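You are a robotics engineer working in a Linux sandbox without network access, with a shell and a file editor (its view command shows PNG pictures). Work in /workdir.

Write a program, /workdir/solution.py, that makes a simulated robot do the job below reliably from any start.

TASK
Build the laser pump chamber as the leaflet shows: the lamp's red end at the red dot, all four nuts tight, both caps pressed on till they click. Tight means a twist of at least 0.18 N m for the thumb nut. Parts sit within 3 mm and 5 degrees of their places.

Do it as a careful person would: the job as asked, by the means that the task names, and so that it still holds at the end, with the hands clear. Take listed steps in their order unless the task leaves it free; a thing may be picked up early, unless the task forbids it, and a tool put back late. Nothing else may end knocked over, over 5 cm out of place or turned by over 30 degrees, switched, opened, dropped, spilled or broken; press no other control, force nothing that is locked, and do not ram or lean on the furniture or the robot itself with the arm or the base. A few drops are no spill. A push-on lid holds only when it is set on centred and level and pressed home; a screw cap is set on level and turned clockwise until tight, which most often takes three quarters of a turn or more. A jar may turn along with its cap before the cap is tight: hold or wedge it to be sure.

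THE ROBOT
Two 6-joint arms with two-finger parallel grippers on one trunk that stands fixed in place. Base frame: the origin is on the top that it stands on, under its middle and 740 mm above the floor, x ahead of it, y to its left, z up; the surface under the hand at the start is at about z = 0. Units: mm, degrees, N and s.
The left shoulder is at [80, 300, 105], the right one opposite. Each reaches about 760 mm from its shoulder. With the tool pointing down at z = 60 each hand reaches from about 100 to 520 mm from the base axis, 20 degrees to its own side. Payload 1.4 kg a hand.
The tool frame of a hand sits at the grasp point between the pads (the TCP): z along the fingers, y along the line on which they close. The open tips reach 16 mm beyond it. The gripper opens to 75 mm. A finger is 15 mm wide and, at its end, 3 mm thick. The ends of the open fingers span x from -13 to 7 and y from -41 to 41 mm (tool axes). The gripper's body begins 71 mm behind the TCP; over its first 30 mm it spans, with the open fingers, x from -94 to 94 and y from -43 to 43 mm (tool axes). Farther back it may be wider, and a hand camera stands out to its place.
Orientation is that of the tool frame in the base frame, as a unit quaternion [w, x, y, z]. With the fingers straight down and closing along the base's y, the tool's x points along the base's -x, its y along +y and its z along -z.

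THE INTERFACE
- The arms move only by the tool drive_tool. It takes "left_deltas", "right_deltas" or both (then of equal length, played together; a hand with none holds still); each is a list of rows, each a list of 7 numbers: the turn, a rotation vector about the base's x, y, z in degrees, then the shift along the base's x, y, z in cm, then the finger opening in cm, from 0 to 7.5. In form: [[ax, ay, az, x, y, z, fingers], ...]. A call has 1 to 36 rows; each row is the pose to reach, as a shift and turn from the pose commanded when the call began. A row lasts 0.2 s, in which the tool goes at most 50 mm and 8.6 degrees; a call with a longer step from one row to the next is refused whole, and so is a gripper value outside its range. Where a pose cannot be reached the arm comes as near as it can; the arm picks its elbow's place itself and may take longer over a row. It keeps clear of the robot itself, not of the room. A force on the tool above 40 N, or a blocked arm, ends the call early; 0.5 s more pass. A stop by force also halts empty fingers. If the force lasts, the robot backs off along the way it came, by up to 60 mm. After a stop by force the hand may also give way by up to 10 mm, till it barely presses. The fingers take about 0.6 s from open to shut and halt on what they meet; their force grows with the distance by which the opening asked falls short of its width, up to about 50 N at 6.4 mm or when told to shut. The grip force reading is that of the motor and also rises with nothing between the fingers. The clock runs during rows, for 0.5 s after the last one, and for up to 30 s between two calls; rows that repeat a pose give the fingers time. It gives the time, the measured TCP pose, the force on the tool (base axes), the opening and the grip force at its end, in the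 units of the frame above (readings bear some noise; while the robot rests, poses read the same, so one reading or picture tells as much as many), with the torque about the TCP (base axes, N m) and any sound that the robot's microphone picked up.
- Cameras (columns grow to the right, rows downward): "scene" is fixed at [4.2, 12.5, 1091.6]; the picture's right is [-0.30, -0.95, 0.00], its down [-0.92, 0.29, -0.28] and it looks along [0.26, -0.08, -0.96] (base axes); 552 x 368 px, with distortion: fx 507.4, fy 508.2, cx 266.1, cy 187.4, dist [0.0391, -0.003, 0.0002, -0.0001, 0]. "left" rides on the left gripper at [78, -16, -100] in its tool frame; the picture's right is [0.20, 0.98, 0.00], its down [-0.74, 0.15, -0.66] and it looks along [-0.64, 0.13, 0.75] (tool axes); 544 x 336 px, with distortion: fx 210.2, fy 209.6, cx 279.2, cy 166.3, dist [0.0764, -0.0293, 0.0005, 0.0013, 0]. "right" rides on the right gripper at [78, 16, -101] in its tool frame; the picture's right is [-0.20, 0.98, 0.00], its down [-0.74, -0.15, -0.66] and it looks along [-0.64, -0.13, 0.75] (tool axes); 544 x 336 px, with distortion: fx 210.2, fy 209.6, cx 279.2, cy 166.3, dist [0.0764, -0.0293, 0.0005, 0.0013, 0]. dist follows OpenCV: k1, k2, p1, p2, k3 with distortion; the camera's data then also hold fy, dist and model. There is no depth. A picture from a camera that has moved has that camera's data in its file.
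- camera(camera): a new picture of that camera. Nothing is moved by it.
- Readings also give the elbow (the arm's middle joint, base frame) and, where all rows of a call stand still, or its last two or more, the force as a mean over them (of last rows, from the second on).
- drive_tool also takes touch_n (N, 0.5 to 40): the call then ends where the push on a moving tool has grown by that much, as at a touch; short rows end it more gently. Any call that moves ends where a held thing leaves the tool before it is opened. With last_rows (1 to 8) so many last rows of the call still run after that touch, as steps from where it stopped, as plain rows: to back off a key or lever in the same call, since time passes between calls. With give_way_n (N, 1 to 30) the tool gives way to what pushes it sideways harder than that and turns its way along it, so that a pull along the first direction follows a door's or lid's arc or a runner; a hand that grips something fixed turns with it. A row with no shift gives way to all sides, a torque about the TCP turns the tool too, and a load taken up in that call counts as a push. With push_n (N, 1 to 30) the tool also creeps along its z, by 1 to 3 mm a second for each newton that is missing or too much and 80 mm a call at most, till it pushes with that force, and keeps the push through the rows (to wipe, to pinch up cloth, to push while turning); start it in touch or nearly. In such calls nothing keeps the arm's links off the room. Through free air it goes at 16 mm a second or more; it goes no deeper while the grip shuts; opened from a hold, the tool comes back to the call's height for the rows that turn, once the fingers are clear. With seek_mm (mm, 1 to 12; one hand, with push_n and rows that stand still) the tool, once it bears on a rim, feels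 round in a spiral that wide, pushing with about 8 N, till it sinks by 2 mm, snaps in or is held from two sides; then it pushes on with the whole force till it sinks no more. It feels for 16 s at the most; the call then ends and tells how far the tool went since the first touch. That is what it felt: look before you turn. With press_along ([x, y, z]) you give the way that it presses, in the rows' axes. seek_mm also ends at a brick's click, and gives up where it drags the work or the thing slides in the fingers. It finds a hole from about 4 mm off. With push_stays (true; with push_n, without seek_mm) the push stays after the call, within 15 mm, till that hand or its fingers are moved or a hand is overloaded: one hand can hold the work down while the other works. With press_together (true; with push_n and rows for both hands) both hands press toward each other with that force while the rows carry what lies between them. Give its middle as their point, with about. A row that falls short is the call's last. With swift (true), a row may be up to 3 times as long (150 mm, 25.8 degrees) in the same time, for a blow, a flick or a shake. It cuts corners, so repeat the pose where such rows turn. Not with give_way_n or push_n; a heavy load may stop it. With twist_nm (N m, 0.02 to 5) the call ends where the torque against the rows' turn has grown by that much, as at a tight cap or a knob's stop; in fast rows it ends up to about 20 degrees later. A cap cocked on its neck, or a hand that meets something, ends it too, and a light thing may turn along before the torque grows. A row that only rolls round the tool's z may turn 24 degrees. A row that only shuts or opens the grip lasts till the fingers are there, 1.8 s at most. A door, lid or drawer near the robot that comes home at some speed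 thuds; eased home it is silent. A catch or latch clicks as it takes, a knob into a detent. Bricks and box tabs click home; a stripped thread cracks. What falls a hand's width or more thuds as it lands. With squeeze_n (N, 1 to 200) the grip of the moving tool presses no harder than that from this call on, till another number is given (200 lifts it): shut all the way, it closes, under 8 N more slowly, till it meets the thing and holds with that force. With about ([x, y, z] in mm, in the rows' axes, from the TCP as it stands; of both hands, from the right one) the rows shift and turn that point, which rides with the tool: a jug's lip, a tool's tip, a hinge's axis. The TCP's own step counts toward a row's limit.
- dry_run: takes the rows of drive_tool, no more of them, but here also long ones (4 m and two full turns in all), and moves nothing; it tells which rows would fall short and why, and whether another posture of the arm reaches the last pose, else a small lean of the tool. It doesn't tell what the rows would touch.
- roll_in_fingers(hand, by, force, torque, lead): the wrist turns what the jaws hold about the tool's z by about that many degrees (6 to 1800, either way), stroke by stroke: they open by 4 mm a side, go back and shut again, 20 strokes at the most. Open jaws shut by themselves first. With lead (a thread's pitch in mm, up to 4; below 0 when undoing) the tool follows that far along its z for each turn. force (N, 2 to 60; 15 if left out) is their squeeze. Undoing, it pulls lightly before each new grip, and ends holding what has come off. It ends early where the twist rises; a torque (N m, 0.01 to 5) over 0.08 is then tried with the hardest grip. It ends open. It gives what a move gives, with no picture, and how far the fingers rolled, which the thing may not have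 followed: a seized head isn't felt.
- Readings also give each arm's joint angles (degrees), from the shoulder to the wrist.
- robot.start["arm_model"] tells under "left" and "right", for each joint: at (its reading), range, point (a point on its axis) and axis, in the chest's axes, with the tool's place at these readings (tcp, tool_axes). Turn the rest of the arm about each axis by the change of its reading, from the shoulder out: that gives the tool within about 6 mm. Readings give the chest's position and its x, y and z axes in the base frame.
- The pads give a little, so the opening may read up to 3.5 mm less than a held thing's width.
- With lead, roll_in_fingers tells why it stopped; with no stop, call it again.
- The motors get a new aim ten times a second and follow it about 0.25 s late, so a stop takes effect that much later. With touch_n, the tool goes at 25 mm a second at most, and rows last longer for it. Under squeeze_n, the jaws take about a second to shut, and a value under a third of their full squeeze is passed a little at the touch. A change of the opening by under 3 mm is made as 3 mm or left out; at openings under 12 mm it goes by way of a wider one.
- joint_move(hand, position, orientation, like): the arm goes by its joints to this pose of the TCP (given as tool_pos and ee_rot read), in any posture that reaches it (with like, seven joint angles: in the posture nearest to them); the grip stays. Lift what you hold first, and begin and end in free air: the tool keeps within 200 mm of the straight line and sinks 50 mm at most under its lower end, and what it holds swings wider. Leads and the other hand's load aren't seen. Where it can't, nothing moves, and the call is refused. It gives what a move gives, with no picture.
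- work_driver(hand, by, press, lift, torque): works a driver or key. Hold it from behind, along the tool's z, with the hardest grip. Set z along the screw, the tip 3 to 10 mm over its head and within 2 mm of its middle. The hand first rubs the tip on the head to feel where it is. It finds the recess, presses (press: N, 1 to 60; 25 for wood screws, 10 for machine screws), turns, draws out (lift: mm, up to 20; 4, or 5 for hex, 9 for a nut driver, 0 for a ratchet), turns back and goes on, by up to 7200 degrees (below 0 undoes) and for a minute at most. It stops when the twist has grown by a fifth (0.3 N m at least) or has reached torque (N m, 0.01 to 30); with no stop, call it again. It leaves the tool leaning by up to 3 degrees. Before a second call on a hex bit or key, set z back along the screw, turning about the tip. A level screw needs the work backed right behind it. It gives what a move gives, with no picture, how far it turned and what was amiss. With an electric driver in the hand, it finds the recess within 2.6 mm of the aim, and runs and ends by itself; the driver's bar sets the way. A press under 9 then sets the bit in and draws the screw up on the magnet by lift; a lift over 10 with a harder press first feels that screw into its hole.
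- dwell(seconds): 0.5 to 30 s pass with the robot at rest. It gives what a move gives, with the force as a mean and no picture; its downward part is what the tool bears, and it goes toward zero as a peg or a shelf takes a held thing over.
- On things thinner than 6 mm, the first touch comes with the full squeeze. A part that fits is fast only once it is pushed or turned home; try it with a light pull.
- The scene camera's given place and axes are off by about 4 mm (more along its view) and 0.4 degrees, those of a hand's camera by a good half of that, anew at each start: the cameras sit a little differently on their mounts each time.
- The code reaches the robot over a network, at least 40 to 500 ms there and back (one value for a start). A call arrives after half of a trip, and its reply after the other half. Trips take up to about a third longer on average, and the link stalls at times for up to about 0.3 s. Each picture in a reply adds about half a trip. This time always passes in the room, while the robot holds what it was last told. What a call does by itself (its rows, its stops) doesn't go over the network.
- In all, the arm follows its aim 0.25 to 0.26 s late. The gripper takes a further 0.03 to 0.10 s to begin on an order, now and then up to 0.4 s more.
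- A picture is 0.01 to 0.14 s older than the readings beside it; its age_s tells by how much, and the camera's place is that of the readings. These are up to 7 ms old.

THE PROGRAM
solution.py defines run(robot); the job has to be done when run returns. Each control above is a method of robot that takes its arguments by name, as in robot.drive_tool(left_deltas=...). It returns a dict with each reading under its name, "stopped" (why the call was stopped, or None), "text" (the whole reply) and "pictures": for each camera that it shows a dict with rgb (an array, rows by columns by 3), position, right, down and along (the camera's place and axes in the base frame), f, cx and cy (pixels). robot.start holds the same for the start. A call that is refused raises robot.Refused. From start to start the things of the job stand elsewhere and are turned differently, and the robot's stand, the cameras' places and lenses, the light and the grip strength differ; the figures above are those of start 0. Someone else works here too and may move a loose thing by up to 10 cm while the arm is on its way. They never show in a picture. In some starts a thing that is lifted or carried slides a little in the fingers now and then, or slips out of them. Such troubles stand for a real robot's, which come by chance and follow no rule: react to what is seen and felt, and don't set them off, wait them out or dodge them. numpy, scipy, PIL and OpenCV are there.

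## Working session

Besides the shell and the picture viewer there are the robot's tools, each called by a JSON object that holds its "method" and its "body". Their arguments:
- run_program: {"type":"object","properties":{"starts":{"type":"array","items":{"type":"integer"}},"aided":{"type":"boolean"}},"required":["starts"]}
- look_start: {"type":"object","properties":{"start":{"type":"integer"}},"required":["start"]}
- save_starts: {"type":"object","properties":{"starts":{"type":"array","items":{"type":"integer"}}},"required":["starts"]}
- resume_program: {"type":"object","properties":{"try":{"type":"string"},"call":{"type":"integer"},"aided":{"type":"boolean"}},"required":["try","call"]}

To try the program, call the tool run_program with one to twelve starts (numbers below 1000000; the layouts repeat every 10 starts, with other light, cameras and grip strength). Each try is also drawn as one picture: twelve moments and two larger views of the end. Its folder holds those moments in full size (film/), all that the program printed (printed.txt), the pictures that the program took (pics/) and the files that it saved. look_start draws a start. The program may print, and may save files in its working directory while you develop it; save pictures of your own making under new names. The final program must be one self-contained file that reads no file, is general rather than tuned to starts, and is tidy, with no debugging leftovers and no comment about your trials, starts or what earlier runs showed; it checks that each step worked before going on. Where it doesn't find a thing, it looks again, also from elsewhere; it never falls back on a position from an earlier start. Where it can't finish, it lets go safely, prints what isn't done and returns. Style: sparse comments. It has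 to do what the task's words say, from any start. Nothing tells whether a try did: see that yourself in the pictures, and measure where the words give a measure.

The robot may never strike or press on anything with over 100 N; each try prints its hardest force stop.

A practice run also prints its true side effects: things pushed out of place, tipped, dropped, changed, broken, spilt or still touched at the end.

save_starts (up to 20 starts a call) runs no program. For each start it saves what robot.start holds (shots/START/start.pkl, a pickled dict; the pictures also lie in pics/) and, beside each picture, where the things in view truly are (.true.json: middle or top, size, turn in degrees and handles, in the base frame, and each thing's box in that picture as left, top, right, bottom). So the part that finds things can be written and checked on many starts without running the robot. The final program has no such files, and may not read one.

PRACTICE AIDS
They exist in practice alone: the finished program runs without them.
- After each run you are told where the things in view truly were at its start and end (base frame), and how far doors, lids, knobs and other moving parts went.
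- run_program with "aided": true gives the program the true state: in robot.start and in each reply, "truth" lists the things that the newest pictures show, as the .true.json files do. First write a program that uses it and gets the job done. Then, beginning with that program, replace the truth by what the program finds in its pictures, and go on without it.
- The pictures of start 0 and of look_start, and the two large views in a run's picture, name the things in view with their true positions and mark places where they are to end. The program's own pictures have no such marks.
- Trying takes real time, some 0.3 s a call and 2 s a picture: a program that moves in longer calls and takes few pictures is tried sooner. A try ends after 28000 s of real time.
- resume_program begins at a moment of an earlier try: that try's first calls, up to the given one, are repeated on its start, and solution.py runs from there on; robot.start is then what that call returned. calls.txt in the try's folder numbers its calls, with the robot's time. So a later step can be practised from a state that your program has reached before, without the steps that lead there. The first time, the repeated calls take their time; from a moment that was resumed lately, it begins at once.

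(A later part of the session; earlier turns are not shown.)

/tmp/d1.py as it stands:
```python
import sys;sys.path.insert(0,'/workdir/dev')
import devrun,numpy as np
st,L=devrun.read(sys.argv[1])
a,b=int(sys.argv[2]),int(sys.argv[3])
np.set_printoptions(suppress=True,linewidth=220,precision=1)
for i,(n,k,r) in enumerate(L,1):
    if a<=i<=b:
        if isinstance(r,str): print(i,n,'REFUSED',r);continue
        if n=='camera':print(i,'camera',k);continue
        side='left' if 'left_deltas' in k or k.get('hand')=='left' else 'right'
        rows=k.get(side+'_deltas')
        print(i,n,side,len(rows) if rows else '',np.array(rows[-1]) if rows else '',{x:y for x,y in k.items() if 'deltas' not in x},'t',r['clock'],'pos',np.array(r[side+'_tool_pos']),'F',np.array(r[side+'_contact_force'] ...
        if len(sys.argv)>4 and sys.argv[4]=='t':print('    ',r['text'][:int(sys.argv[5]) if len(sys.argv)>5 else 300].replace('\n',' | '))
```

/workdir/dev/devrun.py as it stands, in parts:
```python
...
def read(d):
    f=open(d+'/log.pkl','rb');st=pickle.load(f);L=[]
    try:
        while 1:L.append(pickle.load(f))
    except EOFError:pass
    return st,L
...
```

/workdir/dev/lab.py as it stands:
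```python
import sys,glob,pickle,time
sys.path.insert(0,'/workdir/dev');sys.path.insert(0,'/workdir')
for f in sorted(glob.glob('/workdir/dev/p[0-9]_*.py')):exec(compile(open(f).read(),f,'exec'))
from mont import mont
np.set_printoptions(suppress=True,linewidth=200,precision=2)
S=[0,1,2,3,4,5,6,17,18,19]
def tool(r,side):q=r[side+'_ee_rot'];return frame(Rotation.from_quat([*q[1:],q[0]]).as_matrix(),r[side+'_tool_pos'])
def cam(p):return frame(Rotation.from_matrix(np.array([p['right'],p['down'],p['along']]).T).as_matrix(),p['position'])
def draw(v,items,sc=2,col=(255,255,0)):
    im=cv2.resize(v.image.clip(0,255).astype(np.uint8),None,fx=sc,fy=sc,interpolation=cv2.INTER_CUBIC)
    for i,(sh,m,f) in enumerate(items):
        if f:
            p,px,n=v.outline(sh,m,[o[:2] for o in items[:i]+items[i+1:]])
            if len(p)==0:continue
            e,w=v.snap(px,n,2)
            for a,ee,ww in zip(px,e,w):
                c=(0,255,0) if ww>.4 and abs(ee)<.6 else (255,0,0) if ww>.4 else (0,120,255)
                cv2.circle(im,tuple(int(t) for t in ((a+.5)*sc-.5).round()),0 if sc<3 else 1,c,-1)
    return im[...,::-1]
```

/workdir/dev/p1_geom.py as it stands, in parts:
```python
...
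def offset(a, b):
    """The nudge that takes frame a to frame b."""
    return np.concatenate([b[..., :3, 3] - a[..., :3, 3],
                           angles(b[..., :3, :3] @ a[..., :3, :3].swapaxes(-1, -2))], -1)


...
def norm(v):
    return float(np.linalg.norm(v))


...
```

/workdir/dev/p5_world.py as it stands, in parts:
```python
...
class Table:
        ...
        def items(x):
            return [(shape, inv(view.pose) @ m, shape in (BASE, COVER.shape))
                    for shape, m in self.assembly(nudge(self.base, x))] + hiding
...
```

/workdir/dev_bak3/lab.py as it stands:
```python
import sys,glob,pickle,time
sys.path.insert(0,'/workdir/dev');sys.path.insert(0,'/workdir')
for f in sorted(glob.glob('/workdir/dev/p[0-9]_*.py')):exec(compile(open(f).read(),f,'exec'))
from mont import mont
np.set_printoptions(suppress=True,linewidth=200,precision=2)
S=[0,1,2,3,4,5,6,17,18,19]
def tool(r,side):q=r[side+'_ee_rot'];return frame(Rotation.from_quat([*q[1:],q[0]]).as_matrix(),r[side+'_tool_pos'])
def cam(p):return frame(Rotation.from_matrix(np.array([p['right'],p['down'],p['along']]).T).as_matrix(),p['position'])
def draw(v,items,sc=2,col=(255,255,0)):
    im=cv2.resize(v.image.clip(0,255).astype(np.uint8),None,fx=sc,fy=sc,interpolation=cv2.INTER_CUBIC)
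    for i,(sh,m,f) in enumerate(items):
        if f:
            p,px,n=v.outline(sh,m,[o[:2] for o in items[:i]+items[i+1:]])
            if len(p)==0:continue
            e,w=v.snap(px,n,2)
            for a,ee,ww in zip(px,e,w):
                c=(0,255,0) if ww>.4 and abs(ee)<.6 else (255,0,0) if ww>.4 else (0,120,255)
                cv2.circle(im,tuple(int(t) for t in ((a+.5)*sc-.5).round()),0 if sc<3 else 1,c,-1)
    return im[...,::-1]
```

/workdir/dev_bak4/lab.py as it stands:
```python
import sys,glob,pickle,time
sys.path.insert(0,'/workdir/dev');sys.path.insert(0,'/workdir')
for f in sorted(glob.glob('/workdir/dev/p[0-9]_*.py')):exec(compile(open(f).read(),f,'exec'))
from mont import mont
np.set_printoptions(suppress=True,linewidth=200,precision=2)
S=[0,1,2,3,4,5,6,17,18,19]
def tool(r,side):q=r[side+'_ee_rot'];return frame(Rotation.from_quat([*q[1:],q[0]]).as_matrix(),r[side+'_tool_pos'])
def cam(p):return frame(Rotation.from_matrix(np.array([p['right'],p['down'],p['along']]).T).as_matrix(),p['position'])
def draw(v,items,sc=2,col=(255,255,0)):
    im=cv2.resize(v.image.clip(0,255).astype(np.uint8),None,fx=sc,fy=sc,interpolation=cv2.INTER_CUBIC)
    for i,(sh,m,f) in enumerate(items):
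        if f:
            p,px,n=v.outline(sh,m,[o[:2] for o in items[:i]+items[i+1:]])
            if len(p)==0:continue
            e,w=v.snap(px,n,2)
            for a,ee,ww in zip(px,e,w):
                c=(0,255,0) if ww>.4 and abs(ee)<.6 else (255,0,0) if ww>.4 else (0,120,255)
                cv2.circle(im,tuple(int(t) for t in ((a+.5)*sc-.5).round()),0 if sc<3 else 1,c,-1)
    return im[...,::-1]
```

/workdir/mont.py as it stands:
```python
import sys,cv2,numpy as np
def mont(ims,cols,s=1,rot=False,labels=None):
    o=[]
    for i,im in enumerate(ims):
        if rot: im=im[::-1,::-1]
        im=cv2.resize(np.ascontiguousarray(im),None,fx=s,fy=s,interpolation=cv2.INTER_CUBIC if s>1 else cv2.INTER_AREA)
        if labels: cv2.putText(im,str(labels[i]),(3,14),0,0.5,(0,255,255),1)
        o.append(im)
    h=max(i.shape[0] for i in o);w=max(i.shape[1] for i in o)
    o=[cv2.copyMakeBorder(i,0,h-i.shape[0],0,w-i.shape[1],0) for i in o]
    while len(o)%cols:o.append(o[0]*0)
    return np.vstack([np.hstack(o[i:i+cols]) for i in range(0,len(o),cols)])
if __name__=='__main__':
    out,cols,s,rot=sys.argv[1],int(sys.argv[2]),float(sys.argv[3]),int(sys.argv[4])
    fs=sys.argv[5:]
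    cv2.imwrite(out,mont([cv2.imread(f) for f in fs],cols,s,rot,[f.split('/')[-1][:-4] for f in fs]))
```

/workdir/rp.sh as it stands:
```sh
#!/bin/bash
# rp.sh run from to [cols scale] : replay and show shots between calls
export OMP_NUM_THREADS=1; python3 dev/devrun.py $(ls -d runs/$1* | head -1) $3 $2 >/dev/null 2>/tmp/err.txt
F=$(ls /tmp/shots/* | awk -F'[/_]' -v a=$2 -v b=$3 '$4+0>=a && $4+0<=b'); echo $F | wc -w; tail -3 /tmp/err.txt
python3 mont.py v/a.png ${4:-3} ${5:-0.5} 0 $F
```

```bash
cd /workdir && show(){ awk -F'[# ]' -v a=$2 -v b=$3 '$2>=a && $2<=b' runs/021_start$1/notes.txt | grep -v "refit\|gripped" | cut -c1-130; }; show 36 251 276; echo; show 35 214 240; echo; show 38 226 256; ./rp.sh 021_start36 243 252 2 0.7
```

```text
#251   AGAIN Terr[3.1 0.1 -2.8]y-89t2
#255 hold clamp 0.57 [0.0 -0.2 -0.5 -0.1 1.1 -0.2] 17.10 Terr[4.3 -1.4 -0.1]y-90t1
#257   down 35.20 [1.1 0.0 -27.9 0.2 -0.3 -0.0]
#258   down 22.60 [1.7 -0.3 -16.5 0.0 -0.2 -0.1]
#260   home [1.1 -0.9 -15.2 -1.8 1.1 -0.2]
#261   AGAIN Terr[3.4 -0.1 -3.0]y-90t2
#265 hold clamp 0.63 [-0.0 -0.1 -0.6 0.0 0.8 -0.2] 17.10 Terr[4.4 -1.3 -0.1]y-90t2
#267   down 35.20 [-0.6 0.6 -29.1 -0.2 -0.0 0.3]
#268   down 22.60 [-0.3 0.5 -22.0 -0.6 0.3 0.3]
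#269   rub 22.60 [0.0 0.1 -21.3 -0.6 0.6 0.1]
#270   rub 22.60 [-0.5 1.1 -16.5 -0.5 0.3 0.1]
#272   home [1.1 -1.1 -14.3 -1.3 1.2 -0.2]
#273   AGAIN Terr[2.8 0.5 -4.0]y-90t1

#214 hold clamp 0.79 [0.2 -0.1 0.0 -0.1 0.0 -0.1] 17.20 Terr[0.9 -0.3 -1.5]y-88t1
#217 hold clamp 0.80 [1.2 0.5 0.8 -0.2 1.8 -0.7] 17.20 Terr[2.3 0.5 0.9]y-90t4
#219   down 35.20 [-1.0 -2.1 -33.9 -0.2 0.4 -0.1]
#220   rub 35.20 [-0.5 -0.8 -28.5 -0.1 0.5 -0.0]
#221   down 22.60 [-0.4 -1.0 -20.7 -0.1 0.6 -0.1]
#222   rub 22.60 [-0.8 -0.3 -16.3 -0.2 0.3 0.1]
#224   home [-1.3 -0.6 -13.8 -1.0 1.7 -0.3]
#225   AGAIN Terr[2.1 1.0 -2.1]y-91t1
#229 hold clamp 0.83 [0.3 -0.4 0.3 0.0 0.7 0.7] 17.20 Terr[2.5 0.1 -0.6]y-90t3
#231   down 35.20 [0.9 -0.1 -33.0 0.2 0.0 -0.1]
#232   rub 35.20 [-0.8 0.1 -27.1 -0.0 0.6 0.1]
#233   down 22.60 [-0.3 0.1 -20.8 -0.1 0.7 0.0]
#234   rub 22.60 [-0.9 -0.1 -15.4 -0.0 0.6 0.1]
#236   home [-1.4 -0.1 -13.6 -0.8 1.5 -0.1]
#237   AGAIN Terr[2.0 0.4 -2.5]y-90t2

#227 hold clamp 0.72 [0.5 -0.2 0.3 -0.0 0.1 0.1] 17.00 Terr[1.4 -0.7 -1.5]y-113t1
#230 hold clamp 0.82 [-0.3 0.0 0.1 0.0 -0.2 -0.0] 17.00 Terr[8.4 0.5 -0.1]y-90t2
#232   down 35.20 [1.2 -1.5 -33.8 -0.1 -0.1 -0.2]
#233   rub 35.20 [0.4 -0.0 -28.5 -0.1 0.0 -0.2]
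#234   down 22.60 [0.4 -0.5 -20.1 -0.2 0.1 -0.2]
#235   rub 22.60 [0.6 0.2 -15.4 -0.3 0.0 -0.3]
#237   home [0.1 -0.6 -13.8 -1.1 1.0 -0.4]
#238   AGAIN Terr[6.9 1.4 -2.6]y-90t2
#242 hold clamp 0.79 [-0.3 0.0 -0.0 -0.0 -0.4 -0.3] 17.00 Terr[9.1 0.4 -0.3]y-90t2
#244   down 35.20 [0.3 -1.4 -32.6 -0.1 0.1 -0.1]
#245   rub 35.20 [0.2 -0.3 -26.2 -0.1 0.2 0.0]
#246   down 22.60 [-0.1 -0.6 -20.5 -0.2 0.2 0.1]
#247   rub 22.60 [-0.0 0.0 -15.2 -0.2 0.2 0.1]
#249   home [-0.1 -0.6 -13.3 -1.2 1.1 -0.3]
#250   AGAIN Terr[7.0 1.5 -3.1]y-90t2
#254 hold clamp 0.81 [-0.2 -0.0 0.0 0.0 -0.2 -0.0] 17.00 Terr[8.8 0.4 -0.6]y-90t1
#256   down 35.20 [0.7 -0.4 -32.9 0.1 0.1 -0.2]
1
```

View /workdir/v/a.png

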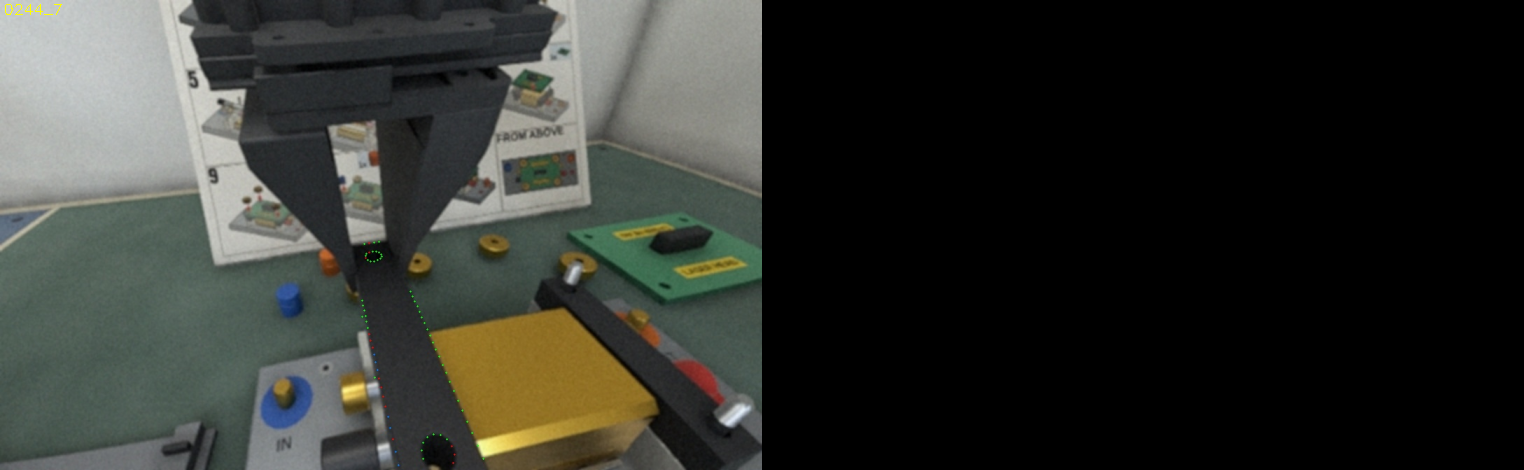

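```bash
cd /workdir && for r in 020_start20 020_start23 021_start{31,32,34,35,36,37,38,39,40,43}; do echo -n "$r "; grep -B4 "PLACED arched" runs/$r/notes.txt | grep -E "home|seated|PLACED" | sed -e 's/PLACED arched reflector True//' | awk '{$1="";printf "%s |",$0}' | cut -c1-175; echo -n "    "; grep "PLACED.*saddle" runs/$r/notes.txt | grep -o "T\[.*\]" | tr '\n' ' '; echo -n " catches at arch: "; awk '/plan clamp/{c=1} /plan cover/{c=0} c&&/home/{gsub(/[][]/,"");if($5<-8)n++} END{print n+0}' runs/$r/notes.txt; done
```

```text
020_start20  home [0.4 0.9 -0.1 0.2 0.3 0.1] | seated [0.0 0.3 -0.6 0.3 0.2 -0.0] | 0.81 True [0.5 0.6 0.5 0.0 0.1 0.0] T[333.0 1.0 46.0]y-90t0 |
    T[333.0 -54.0 32.0] T[333.0 54.0 32.0]  catches at arch: 0
020_start23  home [0.5 0.5 -0.2 0.3 0.3 0.0] | seated [-0.2 -0.6 -0.5 0.1 0.3 -0.2] | 0.82 True [0.7 1.3 0.7 -0.1 0.1 0.3] T[334.0 1.0 46.0]y-90t0 |
    T[332.0 -55.0 32.0] T[333.0 54.0 32.0]  catches at arch: 1
021_start31  seated [0.1 0.3 -0.7 0.2 0.5 -0.1] | 0.68 True [0.2 0.5 0.3 0.5 0.2 0.1] T[333.0 -49.0 46.0]y-90t0 |
    T[332.0 -104.0 32.0] T[333.0 4.0 32.0]  catches at arch: 0
021_start32  seated [-0.3 0.2 -0.2 -0.4 -0.0 -0.2] | 0.65 True [0.2 0.5 0.1 0.5 0.6 0.3] T[333.0 -49.0 46.0]y-90t0 |
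    T[333.0 -104.0 32.0] T[332.0 4.0 32.0]  catches at arch: 0
021_start34  seated [-0.6 0.1 -0.4 0.2 0.3 -0.2] | 0.65 True [0.3 0.7 0.2 0.7 0.9 0.1] T[334.0 -49.0 46.0]y-90t0 |
    T[332.0 -104.0 32.0] T[332.0 4.0 32.0]  catches at arch: 0
021_start35  home [1.2 0.8 -0.5 0.2 0.2 0.2] | seated [0.1 -0.4 -0.8 0.3 0.2 0.1] | 0.77 True [0.7 1.5 0.3 0.3 0.4 0.0] T[334.0 -48.0 46.0]y-90t0 |
    T[333.0 -104.0 32.0] T[333.0 4.0 32.0]  catches at arch: 20
021_start36  home [0.3 0.6 0.5 0.1 0.2 0.0] | seated [-0.3 -0.2 -0.2 0.2 0.2 -0.1] | 0.79 True [0.3 1.2 0.6 0.0 0.0 0.1] T[333.0 1.0 46.0]y-90t0 |
    T[333.0 -54.0 32.0] T[332.0 53.0 32.0]  catches at arch: 28
021_start37  home [0.5 -0.4 -0.4 0.2 0.2 -0.0] | seated [0.3 -0.5 -0.8 0.3 0.2 -0.0] | 0.84 True [-0.2 1.0 0.7 0.0 -0.2 -0.1] T[333.0 1.0 46.0]y-90t0 |
    T[333.0 -54.0 32.0] T[333.0 54.0 32.0]  catches at arch: 0
021_start38  home [-0.3 0.3 0.5 0.3 0.2 0.1] | seated [-0.7 -0.2 -0.4 0.7 0.1 -0.1] | 0.73 True [0.7 1.4 0.4 0.2 0.2 -0.1] T[334.0 2.0 46.0]y-90t0 |
    T[333.0 -54.0 32.0] T[332.0 54.0 32.0]  catches at arch: 8
021_start39  home [0.6 -0.0 -1.7 -0.1 0.4 0.1] | seated [0.7 0.1 -1.4 0.7 0.5 0.2] | 0.66 True [0.2 0.1 0.6 -0.1 0.4 -0.1] T[333.0 0.0 46.0]y-90t0 |
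    T[333.0 -54.0 32.0] T[333.0 54.0 32.0]  catches at arch: 0
021_start40  home [0.1 1.0 0.2 0.3 0.3 0.1] | seated [-0.2 1.2 -0.3 0.3 0.4 0.1] | 0.78 True [0.0 -0.6 0.7 0.0 0.1 -0.3] T[333.0 -1.0 46.0]y-90t0 |
    T[332.0 -55.0 32.0] T[333.0 54.0 32.0]  catches at arch: 0
021_start43  home [0.5 0.8 -0.1 0.4 0.4 0.0] | seated [-0.1 0.3 -0.6 0.4 0.5 -0.2] | 0.77 True [0.5 0.1 0.6 -0.2 0.2 0.2] T[334.0 0.0 46.0]y-90t0 |
    T[332.0 -54.0 32.0] T[333.0 53.0 32.0]  catches at arch: 0
```

```bash
cd /workdir && show(){ awk -F'[# ]' -v a=$2 -v b=$3 '$2>=a && $2<=b' runs/021_start$1/notes.txt | cut -c1-150; }; n=$(grep -m1 "plan cover" runs/021_start34/notes.txt | cut -d' ' -f1 | tr -d '#'); show 34 $n $((n+26)); echo; show 34 700 740; echo; grep -B8 -A3 "PRINT Trouble with the orange" runs/021_start40/notes.txt | cut -c1-150; echo;  grep -B4 "PRINT Trouble with the blue" runs/021_start37/notes.txt | cut -c1-150;  grep -B4 "PRINT Trouble with the right clamp" runs/021_start38/notes.txt | cut -c1-150
```

```text
#233 plan cover 2.75 right 4.73 [-1.4 0.0 27.4] -0.54 -0.17
#235 refit cover 0.81 0.95 0.76 [-0.9 -0.1 -1.4 -0.3 0.2 -0.0] Terr[-1.3 -0.8 -3.4]y-90t0
#238 refit cover 0.74 0.79 0.70 [1.0 1.3 1.4 -0.0 -0.2 0.1] Terr[-0.3 0.5 -2.0]y-90t0
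#241 gripped [0.0 -0.2 -1.2 0.0 -0.3 -0.1] [0.6 -0.7 2.3 0.1 -0.2 0.4] 43.70
#243 hold cover 0.79 [0.4 0.2 0.7 -0.2 0.1 -0.2] 43.70 Terr[-0.4 0.4 -1.6]y-91t1
#244 EVENT None stopped in row 4 (right hand): the held thing left the tool; the commanded pose is now the False
#244 arrived [-125.9 233.5 40.3 0.2 -0.1 -0.1] [-1.4 0.0 -0.4]
#244 PRINT Trouble with the cover: the right arm was held up on its way.
#245 PRINT Trouble with the cover: the cover slipped out of the fingers.
#247 search right [400.0 -360.0 125.0] 1
#248 plan cover 2.73 right 4.71 [-1.4 0.0 27.4] -0.75 -0.17
#250 refit cover 0.80 0.92 0.75 [1.4 -0.6 -0.8 -0.4 0.1 -0.1] Terr[-0.8 -1.2 -2.9]y-91t0
#253 refit cover 0.72 0.80 0.70 [-0.3 0.6 1.3 0.0 -0.1 0.0] Terr[-1.1 -0.5 -1.6]y-91t0
#255 gripped [-0.5 0.2 -0.0 -0.0 0.1 0.1] [0.1 -0.4 1.6 0.0 -0.3 -0.0] 43.70
#257 hold cover 0.80 [-0.2 0.2 0.4 -0.1 -0.0 0.1] 43.70 Terr[-0.8 0.3 -0.7]y-91t1

#700 EVENT snap None False
#700   press 18 [2.3 -1.8 2.9 -0.7 -0.9 0.0] [0.9 -2.0 18.0]
#703 refit blue cap 0.52 0.98 0.92 [-0.2 0.0 0.6 -0.1 0.0 0.0] Terr[0.6 0.1 -0.6]y-106t0
#703 PLACED blue cap True 0.52 True [-0.2 0.0 0.6 -0.1 0.0 -0.0] T[363.0 57.0 32.0]y-106t0
#703 CHECKPOINT
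#705 plan orange cap 8.05 right 29.99 [2.1 -7.7 22.6] 105.00 29.83
#707 base 0.74 [-2.2 2.7 -1.3 0.4 0.4 -0.3]
#707 refit orange cap 0.79 1.00 0.91 [0.5 0.6 -0.3 -0.1 0.0 0.0] Terr[1.5 1.1 -1.0]y-104t0
#710 refit orange cap 0.67 1.00 0.68 [-0.1 0.3 1.6 -0.1 0.0 0.0] Terr[1.4 1.4 0.6]y-104t0
#713 gripped [1.4 -1.1 2.8 0.1 -0.2 -0.3] [0.2 -0.7 -1.4 -0.2 0.1 -0.1] 16.60
#715 hold orange cap 0.69 [1.8 0.2 0.7 0.0 -0.3 -0.0] 16.60 Terr[0.8 0.1 -1.0]y-104t0
#718 hold orange cap 0.70 [0.0 0.1 -0.1 -0.0 0.8 0.0] 16.60 Terr[0.3 -0.3 0.3]y-180t1
#720   down 14.00 [0.0 0.8 -10.9 -0.0 -0.0 0.1]
#721   rub 14.00 [0.3 1.0 -6.0 -0.2 0.0 0.0]
#722   home [-0.3 0.7 -1.4 -0.1 0.1 0.2]
#729   on top [-0.5 -0.6 -3.3 -0.2 0.3 0.0]
#730   press 6 [4.8 2.4 4.7 0.7 -1.3 0.0] [-0.6 0.2 4.9]
#731   press 12 [5.2 3.4 5.3 1.0 -1.4 -0.1] [-0.6 -0.2 9.3]
#732   press 18 [5.9 4.2 6.6 1.3 -1.7 -0.0] [0.1 0.5 15.0]
#733   press 24 [7.3 5.3 9.4 1.7 -2.3 0.0] [1.1 -0.2 17.7]
#734 EVENT snap None False
#734   press 30 [9.0 6.4 13.1 2.0 -2.7 0.1] [1.9 0.9 23.2]
#735 REFUSED row 2 steps farther than a row can; nothing moved
#735 PRINT Trouble with the orange cap: a move was refused: row 2 steps farther than a row can; nothing moved.
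#736 EVENT None stopped in row 3 (right hand): the force on the tool passed its limit at 40 N (the reading False
#736 arrived [-15.2 -171.7 70.8 -6.9 25.9 -28.5] [-0.7 0.0 0.6]
#736 PRINT Trouble with parking: the right arm was held up on its way.
#737 PRINT Not done: ['orange cap']
#737 cpu 40.09

#771   press 18 [1.9 -3.0 5.2 -1.1 -0.8 0.0] [-0.8 -0.2 13.7]
#772 EVENT snap None False
#772   press 24 [2.4 -3.3 7.2 -1.1 -0.8 0.0] [0.9 0.1 20.4]
#775 refit blue cap 0.63 0.91 0.94 [0.2 0.3 0.7 -0.8 0.3 0.0] Terr[6.9 0.3 -0.3]y-25t0
#775 PLACED blue cap True 0.63 True [0.2 0.3 0.7 -0.8 0.2 0.0] T[363.0 107.0 32.0]y-25t0
#775 CHECKPOINT
#776 plan orange cap 7.12 left 8.00 [1.1 -1.9 22.6] -60.00 -166.29
#777 arrived [-11.2 7.6 -2.4 1.6 2.2 -0.2] [-5.1 3.2 -1.8]
#777 PRINT Trouble with the orange cap: the left arm was held up on its way.
#778 plan orange cap 7.12 left 8.00 [1.1 -1.9 22.6] -60.00 -166.29
#779 arrived [3.5 -1.8 4.7 -0.6 -1.0 -0.1] [1.3 -1.7 0.0]
#780 refit orange cap 0.86 1.00 0.86 [-0.6 0.3 -0.5 0.0 0.0 -0.0] Terr[7.6 -1.3 -0.8]y-112t0

#630 CHECKPOINT
#632 plan blue cap 4.64 left 0.03 [0.0 0.0 22.0] 15.00 0.01
#634 refit blue cap 0.68 1.00 0.50 [-0.4 0.3 -0.8 -0.0 0.0 0.0] Terr[0.1 0.8 -1.9]y-97t0
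#637 refit blue cap 0.00 1.00 0.00 [0.0 0.0 0.0 0.0 0.0 0.0] Terr[0.1 0.8 -1.9]y-97t0
#638 PRINT Trouble with the blue cap: the blue cap did not come between the fingers.
#641 search left [420.0 60.0 125.0] 1
#642 plan blue cap 4.64 left 0.04 [0.0 0.0 22.0] 15.00 0.01
#644 refit blue cap 0.61 1.00 0.54 [0.0 0.2 -1.0 0.0 0.0 -0.0] Terr[0.4 1.3 -1.9]y-97t0
#647 refit blue cap 0.00 1.00 0.00 [0.0 0.0 0.0 0.0 0.0 0.0] Terr[0.4 1.3 -1.9]y-97t0
#648 PRINT Trouble with the blue cap: the blue cap did not come between the fingers.
#180 CHECKPOINT
#182 plan clamp 5.60 right 0.06 [-39.0 0.0 20.0] -23.66 -1.19
#184 refit clamp 0.42 0.80 0.99 [0.4 1.7 0.1 -0.0 0.0 -0.4] Terr[0.6 -0.4 -1.5]y-113t0
#187 refit clamp 0.32 0.83 0.99 [0.3 -0.7 0.0 0.0 0.0 0.5] Terr[0.9 -1.1 -1.5]y-113t0
#188 PRINT Trouble with the right clamp: the clamp did not come between the fingers.
```

```bash
cd /workdir && show(){ awk -F'[# ]' -v a=$2 -v b=$3 '$2>=a && $2<=b' runs/021_start$1/notes.txt | grep -v "gripped\|CHECK" | cut -c1-130; }; show 31 201 240 | grep -v "down"; echo; n=$(grep -m1 "PRINT Trouble with the far left" runs/021_start38/notes.txt | cut -d' ' -f1 | tr -d '#'); show 38 $((n-56)) $((n-14)); echo;  grep -B3 "PRINT Trouble with the.* nut" runs/021_start43/notes.txt | cut -c1-130; python3 dev/d1.py runs/021_start40 777 779 q | cut -c1-330
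```

```text
#201 plan clamp 9.50 right 9.98 [36.2 0.0 20.7] 22.49 -0.01
#203 refit clamp 0.63 0.79 0.99 [1.1 0.8 -0.5 -0.0 0.0 -0.2] Terr[0.3 -1.4 -1.5]y-68t0
#206 refit clamp 0.61 0.88 0.99 [-0.2 -0.2 1.0 0.0 -0.1 -0.2] Terr[0.1 -1.6 -0.5]y-68t0
#209 hold clamp 0.56 [-0.1 0.0 -0.6 0.1 0.7 0.1] 17.10 Terr[0.6 -1.1 0.7]y-68t0
#212 hold clamp 0.66 [0.2 0.0 -0.2 0.1 0.2 0.1] 17.10 Terr[0.4 0.1 -0.4]y-90t1
#217   home [0.8 -0.7 1.0 -0.3 0.0 -0.1]
#218   wide [0.4 0.4 -0.5 0.1 0.1 -0.6] 0.48 [-1.1 1.1 -5.2 0.4 -3.0 -0.6] 0.70
#218 hold clamp 0.70 [-1.1 1.1 -5.2 0.4 -3.0 -0.6] 17.10 Terr[-0.4 0.7 4.9]y-90t0
#218   seated [0.6 -1.3 -4.6 0.2 3.1 -0.6]
#219   AGAIN Terr[-0.4 0.7 4.9]y-90t0
#223 hold clamp 0.60 [0.1 0.0 0.5 -0.1 0.1 -0.3] 17.10 Terr[0.7 0.7 4.8]y-90t0
#228   home [0.8 -1.7 -4.9 -0.8 0.7 -0.0]
#229   AGAIN Terr[-0.1 1.3 2.9]y-91t3
#233 hold clamp 0.61 [0.1 -0.0 0.3 -0.1 0.1 -0.0] 17.10 Terr[1.0 1.1 4.5]y-90t0
#236   rub 35.20 [0.6 -1.0 -33.3 -0.3 -0.1 -0.0]
#237   rub 35.20 [0.3 -0.7 -26.8 -0.5 0.0 -0.1]
#239   rub 22.60 [0.6 -1.6 -14.6 -0.5 -0.0 -0.2]

#632 refit thumb nut 0.66 1.00 0.93 [-0.2 0.5 -0.1 -0.1 0.2 0.0] Terr[5.7 1.2 1.2]y171t0
#632 PLACED near left thumb nut True 0.66 True [-0.2 0.5 -0.1 -0.1 0.2 -0.0] T[297.0 54.0 77.0]y171t0
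#633 plan thumb nut 7.66 left 20.00 [-2.7 4.7 19.9] -60.00 28.81
#635 refit thumb nut 0.70 1.00 0.93 [-2.4 0.8 -0.3 0.0 -0.0 0.0] Terr[4.2 -2.9 -0.7]y-105t0
#638 refit thumb nut 0.65 1.00 0.95 [0.4 0.3 -0.6 0.1 0.1 0.0] Terr[4.6 -2.6 -1.3]y-105t0
#643 hold thumb nut 0.80 [-1.2 0.0 -0.3 0.1 0.9 -0.0] 24.40 Terr[5.3 -2.9 -1.8]y-105t0
#646 hold thumb nut 0.72 [2.0 -0.1 0.8 -0.1 -1.6 0.0] 24.40 Terr[4.6 -0.8 1.1]y-15t4
#648   down 9.20 [-0.9 1.3 -10.4 0.3 0.7 0.2]
#649   rub 9.20 [-1.3 1.2 -10.1 0.5 0.7 -0.1]
#650   rub 9.20 [-2.1 1.7 -10.2 0.6 0.8 -0.1]
#651   rub 9.20 [-2.6 0.3 -10.2 0.4 0.4 -0.1]
#652   rub 9.20 [-3.4 1.1 -10.1 0.6 0.4 -0.2]
#653   AGAIN Terr[4.7 -1.1 0.2]y-15t1
#657 hold thumb nut 0.75 [-0.2 -0.0 0.0 -0.1 0.2 0.0] 24.40 Terr[5.1 -0.8 1.3]y-15t3
#659   down 9.20 [-0.1 0.4 -10.3 0.1 0.3 0.1]
#660   rub 9.20 [-1.2 1.5 -10.1 0.6 0.8 0.0]
#661   rub 9.20 [-2.2 1.2 -10.1 0.3 0.9 -0.1]
#662   rub 9.20 [-2.4 0.5 -10.1 0.4 0.5 -0.0]
#663   rub 9.20 [-3.8 0.2 -10.1 0.4 0.8 0.0]
#664   AGAIN Terr[3.2 -2.4 0.2]y-15t1
#668 hold thumb nut 0.72 [-0.3 -0.1 0.1 -0.0 0.1 0.0] 24.40 Terr[5.0 -0.1 0.6]y-15t3
#670   down 9.20 [-0.5 0.5 -9.8 0.3 0.6 -0.0]
#671   rub 9.20 [-1.3 1.0 -9.6 0.5 0.7 0.1]
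#672   rub 9.20 [-1.7 0.7 -9.7 0.5 0.7 -0.1]
#673   rub 9.20 [-1.6 -0.2 -9.8 0.3 0.3 -0.1]
#674   rub 9.20 [-3.0 0.6 -9.9 0.4 0.3 0.0]

#502 arrived [-2.8 4.3 -10.4 1.1 1.2 0.2] [-2.9 1.5 0.6]
#503 base 0.27 [0.5 -0.6 1.1 -0.7 -0.3 -0.5]
#503 refit thumb nut 0.10 1.00 0.18 [3.0 -1.5 0.6 -0.0 -0.0 -0.0] Terr[2.1 -0.9 0.6]y-103t0
#503 PRINT Trouble with the far left thumb nut: the thumb nut is not where it was.
#504 arrived [-0.2 -1.6 8.0 0.9 -1.3 0.4] [1.5 -0.4 1.2]
#505 plan thumb nut 7.82 right 14.98 [-3.6 -2.1 19.9] 29.99 104.86
#507 refit thumb nut 0.14 1.00 0.06 [-3.6 6.7 0.2 -0.0 -0.0 0.0] Terr[8.6 -22.6 0.3]y-79t0
#507 PRINT Trouble with the far left thumb nut: the thumb nut is not where it was.
--
#625 CHECKPOINT
#626 plan thumb nut 9.38 right 29.98 [-5.7 -5.7 19.6] 45.00 119.86
#628 refit thumb nut 0.20 1.00 0.03 [-1.8 1.1 0.4 0.0 -0.0 -0.0] Terr[16.9 -18.5 0.5]y-103t0
#628 PRINT Trouble with the near right thumb nut: the thumb nut is not where it was.
777 drive_tool left 23 [   8.6    6.7 -104.     7.8    2.5   -2.1    4.8] {} t 1729.4 pos [453.4 113.4  63. ] F [-5.1  3.2 -1.8] M [-0.14, -0.23, 0.05] gap 48.4 q [ 29.4  49.3   0.   48.9  81.4  93.7 -27.4]  
778 dry every row is in reach
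779 drive_tool left 2 [ 1.7  2.3 -0.1 -1.2  0.9 -0.3  4.8] {} t 1731.1 pos [438.1 124.3  55.1] F [ 1.3 -1.7  0. ] M [-0.12, -0.14, 0.0] gap 48.4 q [ 29.4  48.3   0.   53.2  82.   94.1 -27.6]  
```

```bash
cd /workdir && cat > /tmp/t3.py <<'EOF'
exec(open('/workdir/dev/lab.py').read())
import devrun
for r in (43,40,38,31):
    st,L=devrun.read(f'runs/021_start{r}');o=[]
    for i,(n,k,x) in enumerate(L):
        if n=='camera' and L[i-1][0]=='drive_tool':
            s=k['camera'];p=L[i-1][2]
            if r==43 and i==502:print(x.keys(),x['text'][:300])
            if s+'_tool_pos' not in p:continue
            mount=inv(tool(st,s))@cam(st['pictures'][s])
            d=offset(tool(p,s)@mount,cam(x['pictures'][s]));o.append(norm(d[:3]))
            if o[-1]>1:print(r,i+1,d)
    print(r,np.percentile(o,[50,90,99]))
st,L=devrun.read('runs/021_start43');n,k,x=L[501];print(np.array([v for kk,v in k.items() if 'deltas' in kk][0])[-10:],x['text'][:400])
st,L=devrun.read('runs/021_start40');n,k,x=L[776];print(np.array([v for kk,v in k.items() if 'deltas' in kk][0]),x['text'][:400])
EOF
python3 /tmp/t3.py; ./rp.sh 021_start38 642 658 3 0.5
```

```text
43 29 [-0.89  0.84  0.12 -0.09  0.06  0.03]
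43 31 [-0.57 -2.18  0.26 -0.06 -0.1   0.06]
43 33 [ 0.49 -1.41  0.46  0.03 -0.1   0.14]
43 35 [ 1.25 -1.44 -0.46  0.05  0.11  0.1 ]
43 102 [-0.22 -2.31  0.28 -0.04 -0.12  0.09]
43 108 [-0.47 -2.35  0.38 -0.02 -0.09  0.1 ]
43 112 [-0.22 -2.44 -0.06 -0.05 -0.14  0.08]
43 116 [ 0.32 -1.72  0.02  0.   -0.01  0.02]
43 119 [ 0.22 -2.11  0.23  0.02 -0.03  0.08]
43 123 [ 0.04 -1.97  0.15 -0.04 -0.14  0.07]
43 126 [-0.1  -2.18  0.16 -0.02 -0.07  0.02]
43 131 [ 0.08 -2.47  0.33 -0.01 -0.    0.01]
43 135 [ 0.2  -2.14  0.25 -0.07 -0.12  0.09]
43 160 [-1.2   0.3   0.05 -0.12 -0.13  0.1 ]
43 174 [-1.23  0.74 -0.1   0.01  0.07 -0.01]
43 176 [-0.52 -2.8   0.62 -0.02 -0.15  0.13]
43 178 [ 0.3  -1.34  0.54  0.   -0.07  0.1 ]
43 187 [ 0.13 -1.98 -0.09 -0.01 -0.22 -0.1 ]
43 190 [ 0.18 -1.83  0.18 -0.03 -0.04  0.01]
43 194 [-0.17 -2.01  0.01 -0.03 -0.17  0.18]
43 197 [ 0.06 -2.27  0.16 -0.08 -0.04  0.03]
43 201 [-0.29 -2.16 -0.09 -0.04 -0.1   0.05]
43 205 [ 0.12 -2.51  0.22  0.04 -0.06  0.04]
43 208 [-0.82  0.67  0.08  0.01  0.    0.06]
43 216 [-0.74  0.92  0.04 -0.09  0.06  0.03]
43 219 [-0.42 -2.32  0.14 -0.01 -0.14  0.06]
43 225 [-0.3  -2.2   0.18 -0.07 -0.06  0.14]
43 229 [ 0.49 -2.06  0.15 -0.05 -0.04  0.03]
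43 389 [-1.52 -0.2   0.1  -0.02  0.03 -0.07]
dict_keys(['stopped', 'text', 'taken', 'truth', 'pictures']) taken
43 503 [-0.79 -0.81 -1.54  0.55  0.76  0.1 ]
43 718 [-0.13  1.    0.55 -0.06 -0.    0.15]
43 753 [ 1.16  0.07 -0.26 -0.03  0.04  0.04]
43 756 [ 0.39 -0.99  1.05  0.03  0.03  0.06]
43 761 [ 0.67 -0.97  0.8  -0.05  0.02  0.06]
43 782 [-0.06 -0.27  0.98 -0.05  0.01  0.11]
43 [0.49 2.14 2.51]
40 12 [-1.62 -0.51  0.26  0.05  0.04  0.06]
40 14 [-1.2   0.4   0.42  0.09  0.03  0.04]
40 29 [-0.66 -1.44 -0.13  0.03 -0.09  0.08]
40 31 [ 2.69 -0.3  -0.46 -0.05  0.08  0.05]
40 33 [ 1.81  0.19 -0.11  0.06  0.14  0.05]
40 76 [-1.04  0.29  0.17 -0.02 -0.03  0.09]
40 109 [ 3.26 -0.37 -0.    0.11  0.15 -0.02]
40 117 [ 3.15 -0.46 -0.21  0.03  0.08  0.02]
40 121 [ 3.17 -0.52 -0.06  0.06  0.18  0.  ]
40 125 [-0.99 -2.02 -0.34  0.05 -0.21 -0.  ]
40 128 [-0.66 -2.31 -0.12 -0.   -0.13 -0.03]
40 133 [-0.42 -1.79 -0.35  0.03 -0.09  0.15]
40 136 [ 3.04 -0.16  0.14  0.05  0.16  0.04]
40 140 [ 2.85 -0.44 -0.04  0.11  0.09  0.03]
40 144 [ 2.94 -0.09 -0.08 -0.04  0.12  0.02]
40 147 [ 3.07 -1.07  0.31  0.11  0.08  0.08]
40 150 [ 2.98 -0.81  0.23  0.07  0.03  0.02]
40 155 [ 3.61 -1.09  0.11  0.14  0.19  0.04]
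40 158 [ 3.25 -0.21  0.19  0.1   0.18 -0.04]
40 162 [ 2.88 -0.48  0.35  0.13  0.14  0.02]
40 166 [ 3.15 -0.11 -0.08 -0.01  0.17 -0.03]
40 180 [ 2.89 -0.2   0.05  0.02  0.13  0.02]
40 186 [ 2.91 -0.13 -0.13  0.01  0.15  0.02]
40 190 [ 3.25 -0.12 -0.18  0.02  0.1  -0.1 ]
40 230 [-1.2  -1.8  -0.11  0.05  0.12 -0.05]
40 239 [-1.58 -1.61 -0.22  0.14 -0.    0.03]
40 243 [-1.42 -1.4  -0.35  0.08 -0.03  0.02]
40 277 [-0.77  0.55  0.75  0.15 -0.31  0.04]
40 280 [-1.38 -0.38 -0.15  0.1   0.05  0.07]
40 421 [-1.49 -0.25  0.19  0.07 -0.03  0.05]
40 425 [ 2.73 -0.71 -0.45  0.16  0.1  -0.18]
40 428 [ 2.72  0.1  -0.17  0.02  0.17  0.05]
40 433 [ 4.25  0.05  0.8  -0.23 -0.19  0.13]
40 535 [ 2.86 -0.47 -0.43  0.02  0.14  0.01]
40 538 [ 2.92 -0.3  -0.71 -0.02  0.16 -0.03]
40 543 [ 2.34 -1.03 -0.57  0.01  0.2  -0.15]
40 653 [-1.48 -0.48  0.35  0.07 -0.03  0.08]
40 742 [-1.46 -0.24  0.04  0.12 -0.06  0.09]
40 746 [ 1.01  0.29 -0.    0.02  0.09 -0.08]
40 749 [ 0.79  0.77 -0.19 -0.12  0.04  0.04]
40 754 [ 1.11  0.44 -0.05 -0.09  0.02  0.03]
40 757 [-0.88 -1.45  0.14 -0.06 -0.14 -0.01]
40 775 [-0.75 -1.3  -0.14 -0.08 -0.05 -0.04]
40 780 [ 1.92  0.41  0.05 -0.02  0.08 -0.02]
40 783 [ 2.11  0.74  0.18 -0.01  0.17  0.06]
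40 787 [2.08 0.33 0.15 0.03 0.05 0.09]
40 790 [ 3.28 -3.02  0.73  0.13  0.01 -0.  ]
40 806 [ 3.43 -2.89  0.65  0.22  0.12  0.13]
40 [0.88 3.13 4.51]
38 29 [-0.92  1.44  0.26 -0.13 -0.02 -0.05]
38 31 [-1.69 -1.8   0.45 -0.13  0.01 -0.  ]
38 33 [-0.21 -1.16  0.39 -0.14 -0.06 -0.09]
38 35 [ 0.03 -0.79  0.67 -0.03  0.02  0.02]
38 89 [ 0.13  1.04  0.26 -0.13  0.03 -0.04]
38 92 [-0.59  0.61  0.53 -0.04 -0.03 -0.06]
38 100 [-1.69 -1.76  0.57 -0.03 -0.04  0.  ]
38 106 [-1.76 -1.8   0.39 -0.06 -0.11  0.04]
38 110 [-1.5  -1.73  0.23 -0.08 -0.01 -0.01]
38 114 [-1.43  1.59 -0.06 -0.1   0.02 -0.09]
38 117 [-1.41  1.8   0.41 -0.17  0.07 -0.02]
38 122 [-1.67  1.59  0.05 -0.15 -0.06 -0.03]
38 126 [-1.65 -1.63  0.27 -0.14 -0.12 -0.08]
38 130 [-1.83 -2.06  0.41 -0.07 -0.11  0.01]
38 134 [-1.65 -1.76  0.24 -0.15 -0.02 -0.02]
38 137 [-2.36 -2.06  0.41 -0.05 -0.14 -0.03]
38 140 [-2.53 -1.86  0.67 -0.02 -0.11  0.04]
38 144 [-1.99 -1.53  0.46 -0.12 -0.09 -0.06]
38 147 [-1.7  -1.68  0.31 -0.11 -0.15  0.01]
38 152 [-1.57 -1.97  0.14 -0.08  0.02 -0.06]
38 156 [-1.58 -2.1   0.71 -0.16 -0.21  0.01]
38 170 [-1.6  -2.12  0.11 -0.07 -0.08 -0.05]
38 176 [-1.83 -2.01  0.23 -0.04 -0.06 -0.  ]
38 180 [-1.46 -1.47  0.28 -0.11 -0.06  0.02]
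38 332 [-0.76 -0.2  -0.84  0.02  0.01  0.14]
38 411 [ 0.72  0.92 -0.05 -0.24  0.14 -0.06]
38 536 [-1.6   1.66  0.09 -0.16  0.03  0.01]
38 539 [-1.47  1.48  0.38 -0.16  0.06 -0.06]
38 542 [-1.81  1.7   0.07 -0.14 -0.02 -0.1 ]
38 635 [-0.75 -1.47  0.71 -0.13 -0.   -0.09]
38 638 [-0.96 -1.34  1.05 -0.05 -0.11  0.05]
38 643 [-0.75 -1.69  1.1  -0.04  0.03  0.02]
38 646 [ 0.02  0.84  1.01 -0.18  0.01 -0.04]
38 653 [-0.43  1.06  0.9  -0.09 -0.03 -0.09]
38 657 [-0.48  0.99  0.67 -0.08 -0.07 -0.06]
38 664 [-0.12  0.65  1.02 -0.04  0.1  -0.02]
38 668 [-0.09  0.95  0.56 -0.09  0.04 -0.01]
38 675 [-0.29  0.93  0.47 -0.16 -0.1  -0.02]
38 679 [-0.15  0.73  0.81 -0.08  0.06  0.07]
38 696 [-0.7  -1.32  0.79 -0.08 -0.15 -0.05]
38 699 [-0.88 -1.31  0.72 -0.12 -0.09 -0.05]
38 704 [-0.75 -1.57  0.78 -0.07  0.06 -0.03]
38 707 [-0.36  0.74  0.79 -0.12 -0.08 -0.05]
38 788 [-1.05 -0.16 -0.12  0.06 -0.15  0.02]
38 794 [-1.46  0.95  0.54  0.06 -0.35  0.09]
38 797 [ 0.85  1.36  0.15 -0.16  0.1  -0.05]
38 868 [ 0.93  0.67 -0.26 -0.25  0.17 -0.21]
38 872 [-0.23 -1.21  0.35 -0.13  0.04 -0.05]
38 875 [-0.34 -1.27  0.45 -0.1  -0.01  0.05]
38 880 [-0.15 -1.25  0.74 -0.04 -0.04 -0.07]
38 904 [-0.21 -0.86  0.54 -0.11 -0.06 -0.02]
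38 907 [-0.35 -1.36  0.97 -0.05 -0.09  0.07]
38 912 [ 0.2  -0.98  0.74 -0.03 -0.06 -0.01]
38 931 [-0.35 -0.15  1.26 -0.14  0.02 -0.05]
38 [0.76 2.35 3.02]
31 12 [-1.48 -0.15  0.38 -0.07  0.07  0.26]
31 16 [-0.84  0.17  0.65 -0.01  0.07  0.07]
31 29 [-0.11 -1.33 -0.49  0.04 -0.04  0.03]
31 31 [ 2.63  0.08 -0.23 -0.15  0.14 -0.05]
31 33 [ 1.64  0.49 -0.74 -0.16 -0.   -0.06]
31 35 [ 1.01  0.55 -0.54 -0.07  0.01 -0.1 ]
31 101 [ 2.74  0.22 -0.37 -0.13  0.11 -0.09]
31 106 [ 2.58  0.29 -0.45 -0.06  0.08 -0.06]
31 110 [ 2.62 -0.   -0.61 -0.16  0.08 -0.01]
31 113 [ 2.79  0.41 -0.48 -0.07  0.17  0.12]
31 116 [ 3.   -0.09 -0.44 -0.14  0.06 -0.1 ]
31 119 [ 2.99 -0.13 -0.45 -0.1   0.14 -0.  ]
31 122 [ 2.29  0.27 -0.33 -0.13  0.02 -0.03]
31 126 [ 2.78  0.25 -0.24 -0.1   0.03  0.  ]
31 130 [ 2.75  0.21 -0.34 -0.13  0.04 -0.03]
31 133 [ 2.97 -0.08 -0.39  0.    0.14  0.02]
31 136 [ 3.22 -0.14 -0.27 -0.1   0.07 -0.09]
31 141 [ 3.24  0.05 -0.48 -0.13  0.05 -0.05]
31 144 [ 2.78  0.19 -0.04 -0.11  0.06 -0.04]
31 148 [ 2.63  0.07  0.01 -0.1   0.06 -0.11]
31 152 [ 2.82  0.35  0.01 -0.09  0.1  -0.11]
31 165 [ 2.61  0.3  -0.67 -0.15  0.09  0.04]
31 171 [ 2.9   0.22 -0.25 -0.07  0.1  -0.08]
31 175 [ 2.84  0.22 -0.22 -0.09  0.07 -0.07]
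31 203 [-1.34  0.13 -0.33  0.05 -0.14  0.03]
31 322 [-1.35 -1.02  0.57 -0.05  0.14  0.06]
31 396 [-0.79 -0.64  0.81  0.04  0.08  0.1 ]
31 410 [-0.9  -0.78  0.17 -0.04  0.15  0.07]
31 481 [-1.14 -0.8   0.3  -0.1   0.1   0.03]
31 484 [-1.04 -0.92  0.82  0.04 -0.09  0.06]
31 487 [-0.94 -0.97  0.49  0.06  0.1   0.14]
31 492 [-1.12 -0.48  0.25  0.1   0.03  0.08]
31 495 [-1.14 -1.02  0.13  0.    0.17  0.05]
31 574 [-1.23 -0.29 -0.04 -0.04  0.16  0.2 ]
31 588 [-1.02 -0.34 -0.03  0.07  0.08  0.08]
31 659 [-0.86 -0.42  0.51  0.02  0.15  0.1 ]
31 663 [ 0.98  0.57 -0.64 -0.15  0.01 -0.07]
31 666 [ 1.08  0.42 -0.45 -0.03 -0.01 -0.04]
31 671 [ 1.23  0.33 -0.31 -0.07  0.02 -0.09]
31 674 [ 2.68  0.32 -0.34 -0.07  0.12  0.01]
31 692 [ 2.45  0.13 -0.37 -0.1   0.02  0.08]
31 696 [-1.   -0.86 -0.46  0.03  0.02  0.1 ]
31 699 [-0.96 -1.71 -0.19  0.    0.09  0.07]
31 703 [-0.94 -0.95  0.24  0.04  0.15  0.11]
31 706 [-1.25 -0.42  0.47 -0.05  0.09  0.08]
31 723 [-1.31 -0.84  0.05  0.06  0.02  0.09]
31 [0.75 2.78 3.21]
[[ -3.78  -4.54 -20.27   7.25  -2.52  -0.16   5.6 ]
 [ -4.56  -6.15 -25.47   9.18  -3.03  -0.98   5.6 ]
 [ -5.17  -7.79 -30.77  11.1   -3.43  -1.6    5.6 ]
 [ -5.6   -9.41 -35.93  12.92  -3.74  -2.18   5.6 ]
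 [ -5.95 -11.22 -40.76  14.67  -4.01  -2.96   5.6 ]
 [ -6.09 -12.7  -45.11  16.15  -4.15  -3.55   5.6 ]
 [ -6.16 -14.17 -48.97  17.48  -4.27  -4.1    5.6 ]
 [ -6.14 -15.52 -52.43  18.64  -4.34  -4.61   5.6 ]
 [ -6.06 -16.82 -55.65  19.7   -4.38  -5.1    5.6 ]
 [ -6.06 -16.82 -55.65  19.7   -4.38  -5.1    5.6 ]] clock: 1208.5
left_tool_pos: [492.8, -1.1, 75.0]
left_ee_rot: [0.153, 0.5, 0.849, -0.076]
left_contact_force: [-2.9, 1.5, 0.6]
left_moment: [-0.03, -0.07, 0.05]
left_finger_gap: 56.4
left_grip_force: 0.0
left_joint angles: [34.5, 61.8, 0.0, 21.7, 78.2, 82.6, -25.3]
left_elbow: [267.9, 157.0, 229.9]
right_tool_pos: [332.7, -343.0, 121.3]
right_ee_rot: [0.005, -0.004, 1.0, -0.008]
right_contact_forc
[[   0.62    0.27   -3.7     0.1     0.03   -0.08    4.8 ]
 [   1.11    0.39   -7.38    0.23    0.06   -0.1     4.8 ]
 [   1.62    0.53  -11.24    0.38    0.11   -0.12    4.8 ]
 [   2.15    0.69  -15.34    0.55    0.17   -0.15    4.8 ]
 [   2.69    0.88  -19.74    0.75    0.25   -0.19    4.8 ]
 [   3.25    1.1   -24.46    0.98    0.36   -0.24    4.8 ]
 [   3.83    1.35  -29.49    1.25    0.48   -0.3     4.8 ]
 [   4.41    1.64  -34.82    1.56    0.63   -0.37    4.8 ]
 [   4.98    1.96  -40.39    1.91    0.8    -0.45    4.8 ]
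 [   5.54    2.31  -46.14    2.3     0.98   -0.54    4.8 ]
 [   6.06    2.68  -51.98    2.73    1.18   -0.64    4.8 ]
 [   6.54    3.08  -57.82    3.2     1.37   -0.76    4.8 ]
 [   6.97    3.49  -63.58    3.68    1.56   -0.88    4.8 ]
 [   7.34    3.9   -69.16    4.18    1.73   -1.01    4.8 ]
 [   7.66    4.3   -74.5     4.68    1.89   -1.14    4.8 ]
 [   7.92    4.69  -79.55    5.17    2.03   -1.28    4.8 ]
 [   8.12    5.07  -84.28    5.65    2.15   -1.42    4.8 ]
 [   8.29    5.42  -88.69    6.11    2.25   -1.56    4.8 ]
 [   8.41    5.76  -92.81    6.54    2.33   -1.69    4.8 ]
 [   8.5     6.08  -96.69    6.96    2.4    -1.83    4.8 ]
 [   8.56    6.39 -100.39    7.36    2.45   -1.96    4.8 ]
 [   8.6     6.69 -104.01    7.76    2.48   -2.1     4.8 ]
 [   8.6     6.69 -104.01    7.76    2.48   -2.1     4.8 ]] clock: 1729.4
left_tool_pos: [453.4, 113.4, 63.0]
left_ee_rot: [0.005, 0.476, 0.879, 0.032]
left_contact_force: [-5.1, 3.2, -1.8]
left_moment: [-0.14, -0.23, 0.05]
left_finger_gap: 48.4
left_grip_force: 0.0
left_joint angles: [29.4, 49.3, 0.0, 48.9, 81.4, 93.7, -27.4]
left_elbow: [251.9, 192.0, 276.9]
right_tool_pos: [332.7, -340.3, 126.5]
right_ee_rot: [0.01, 0.004, 1.0, 0.013]
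right_contact_forc
3
```

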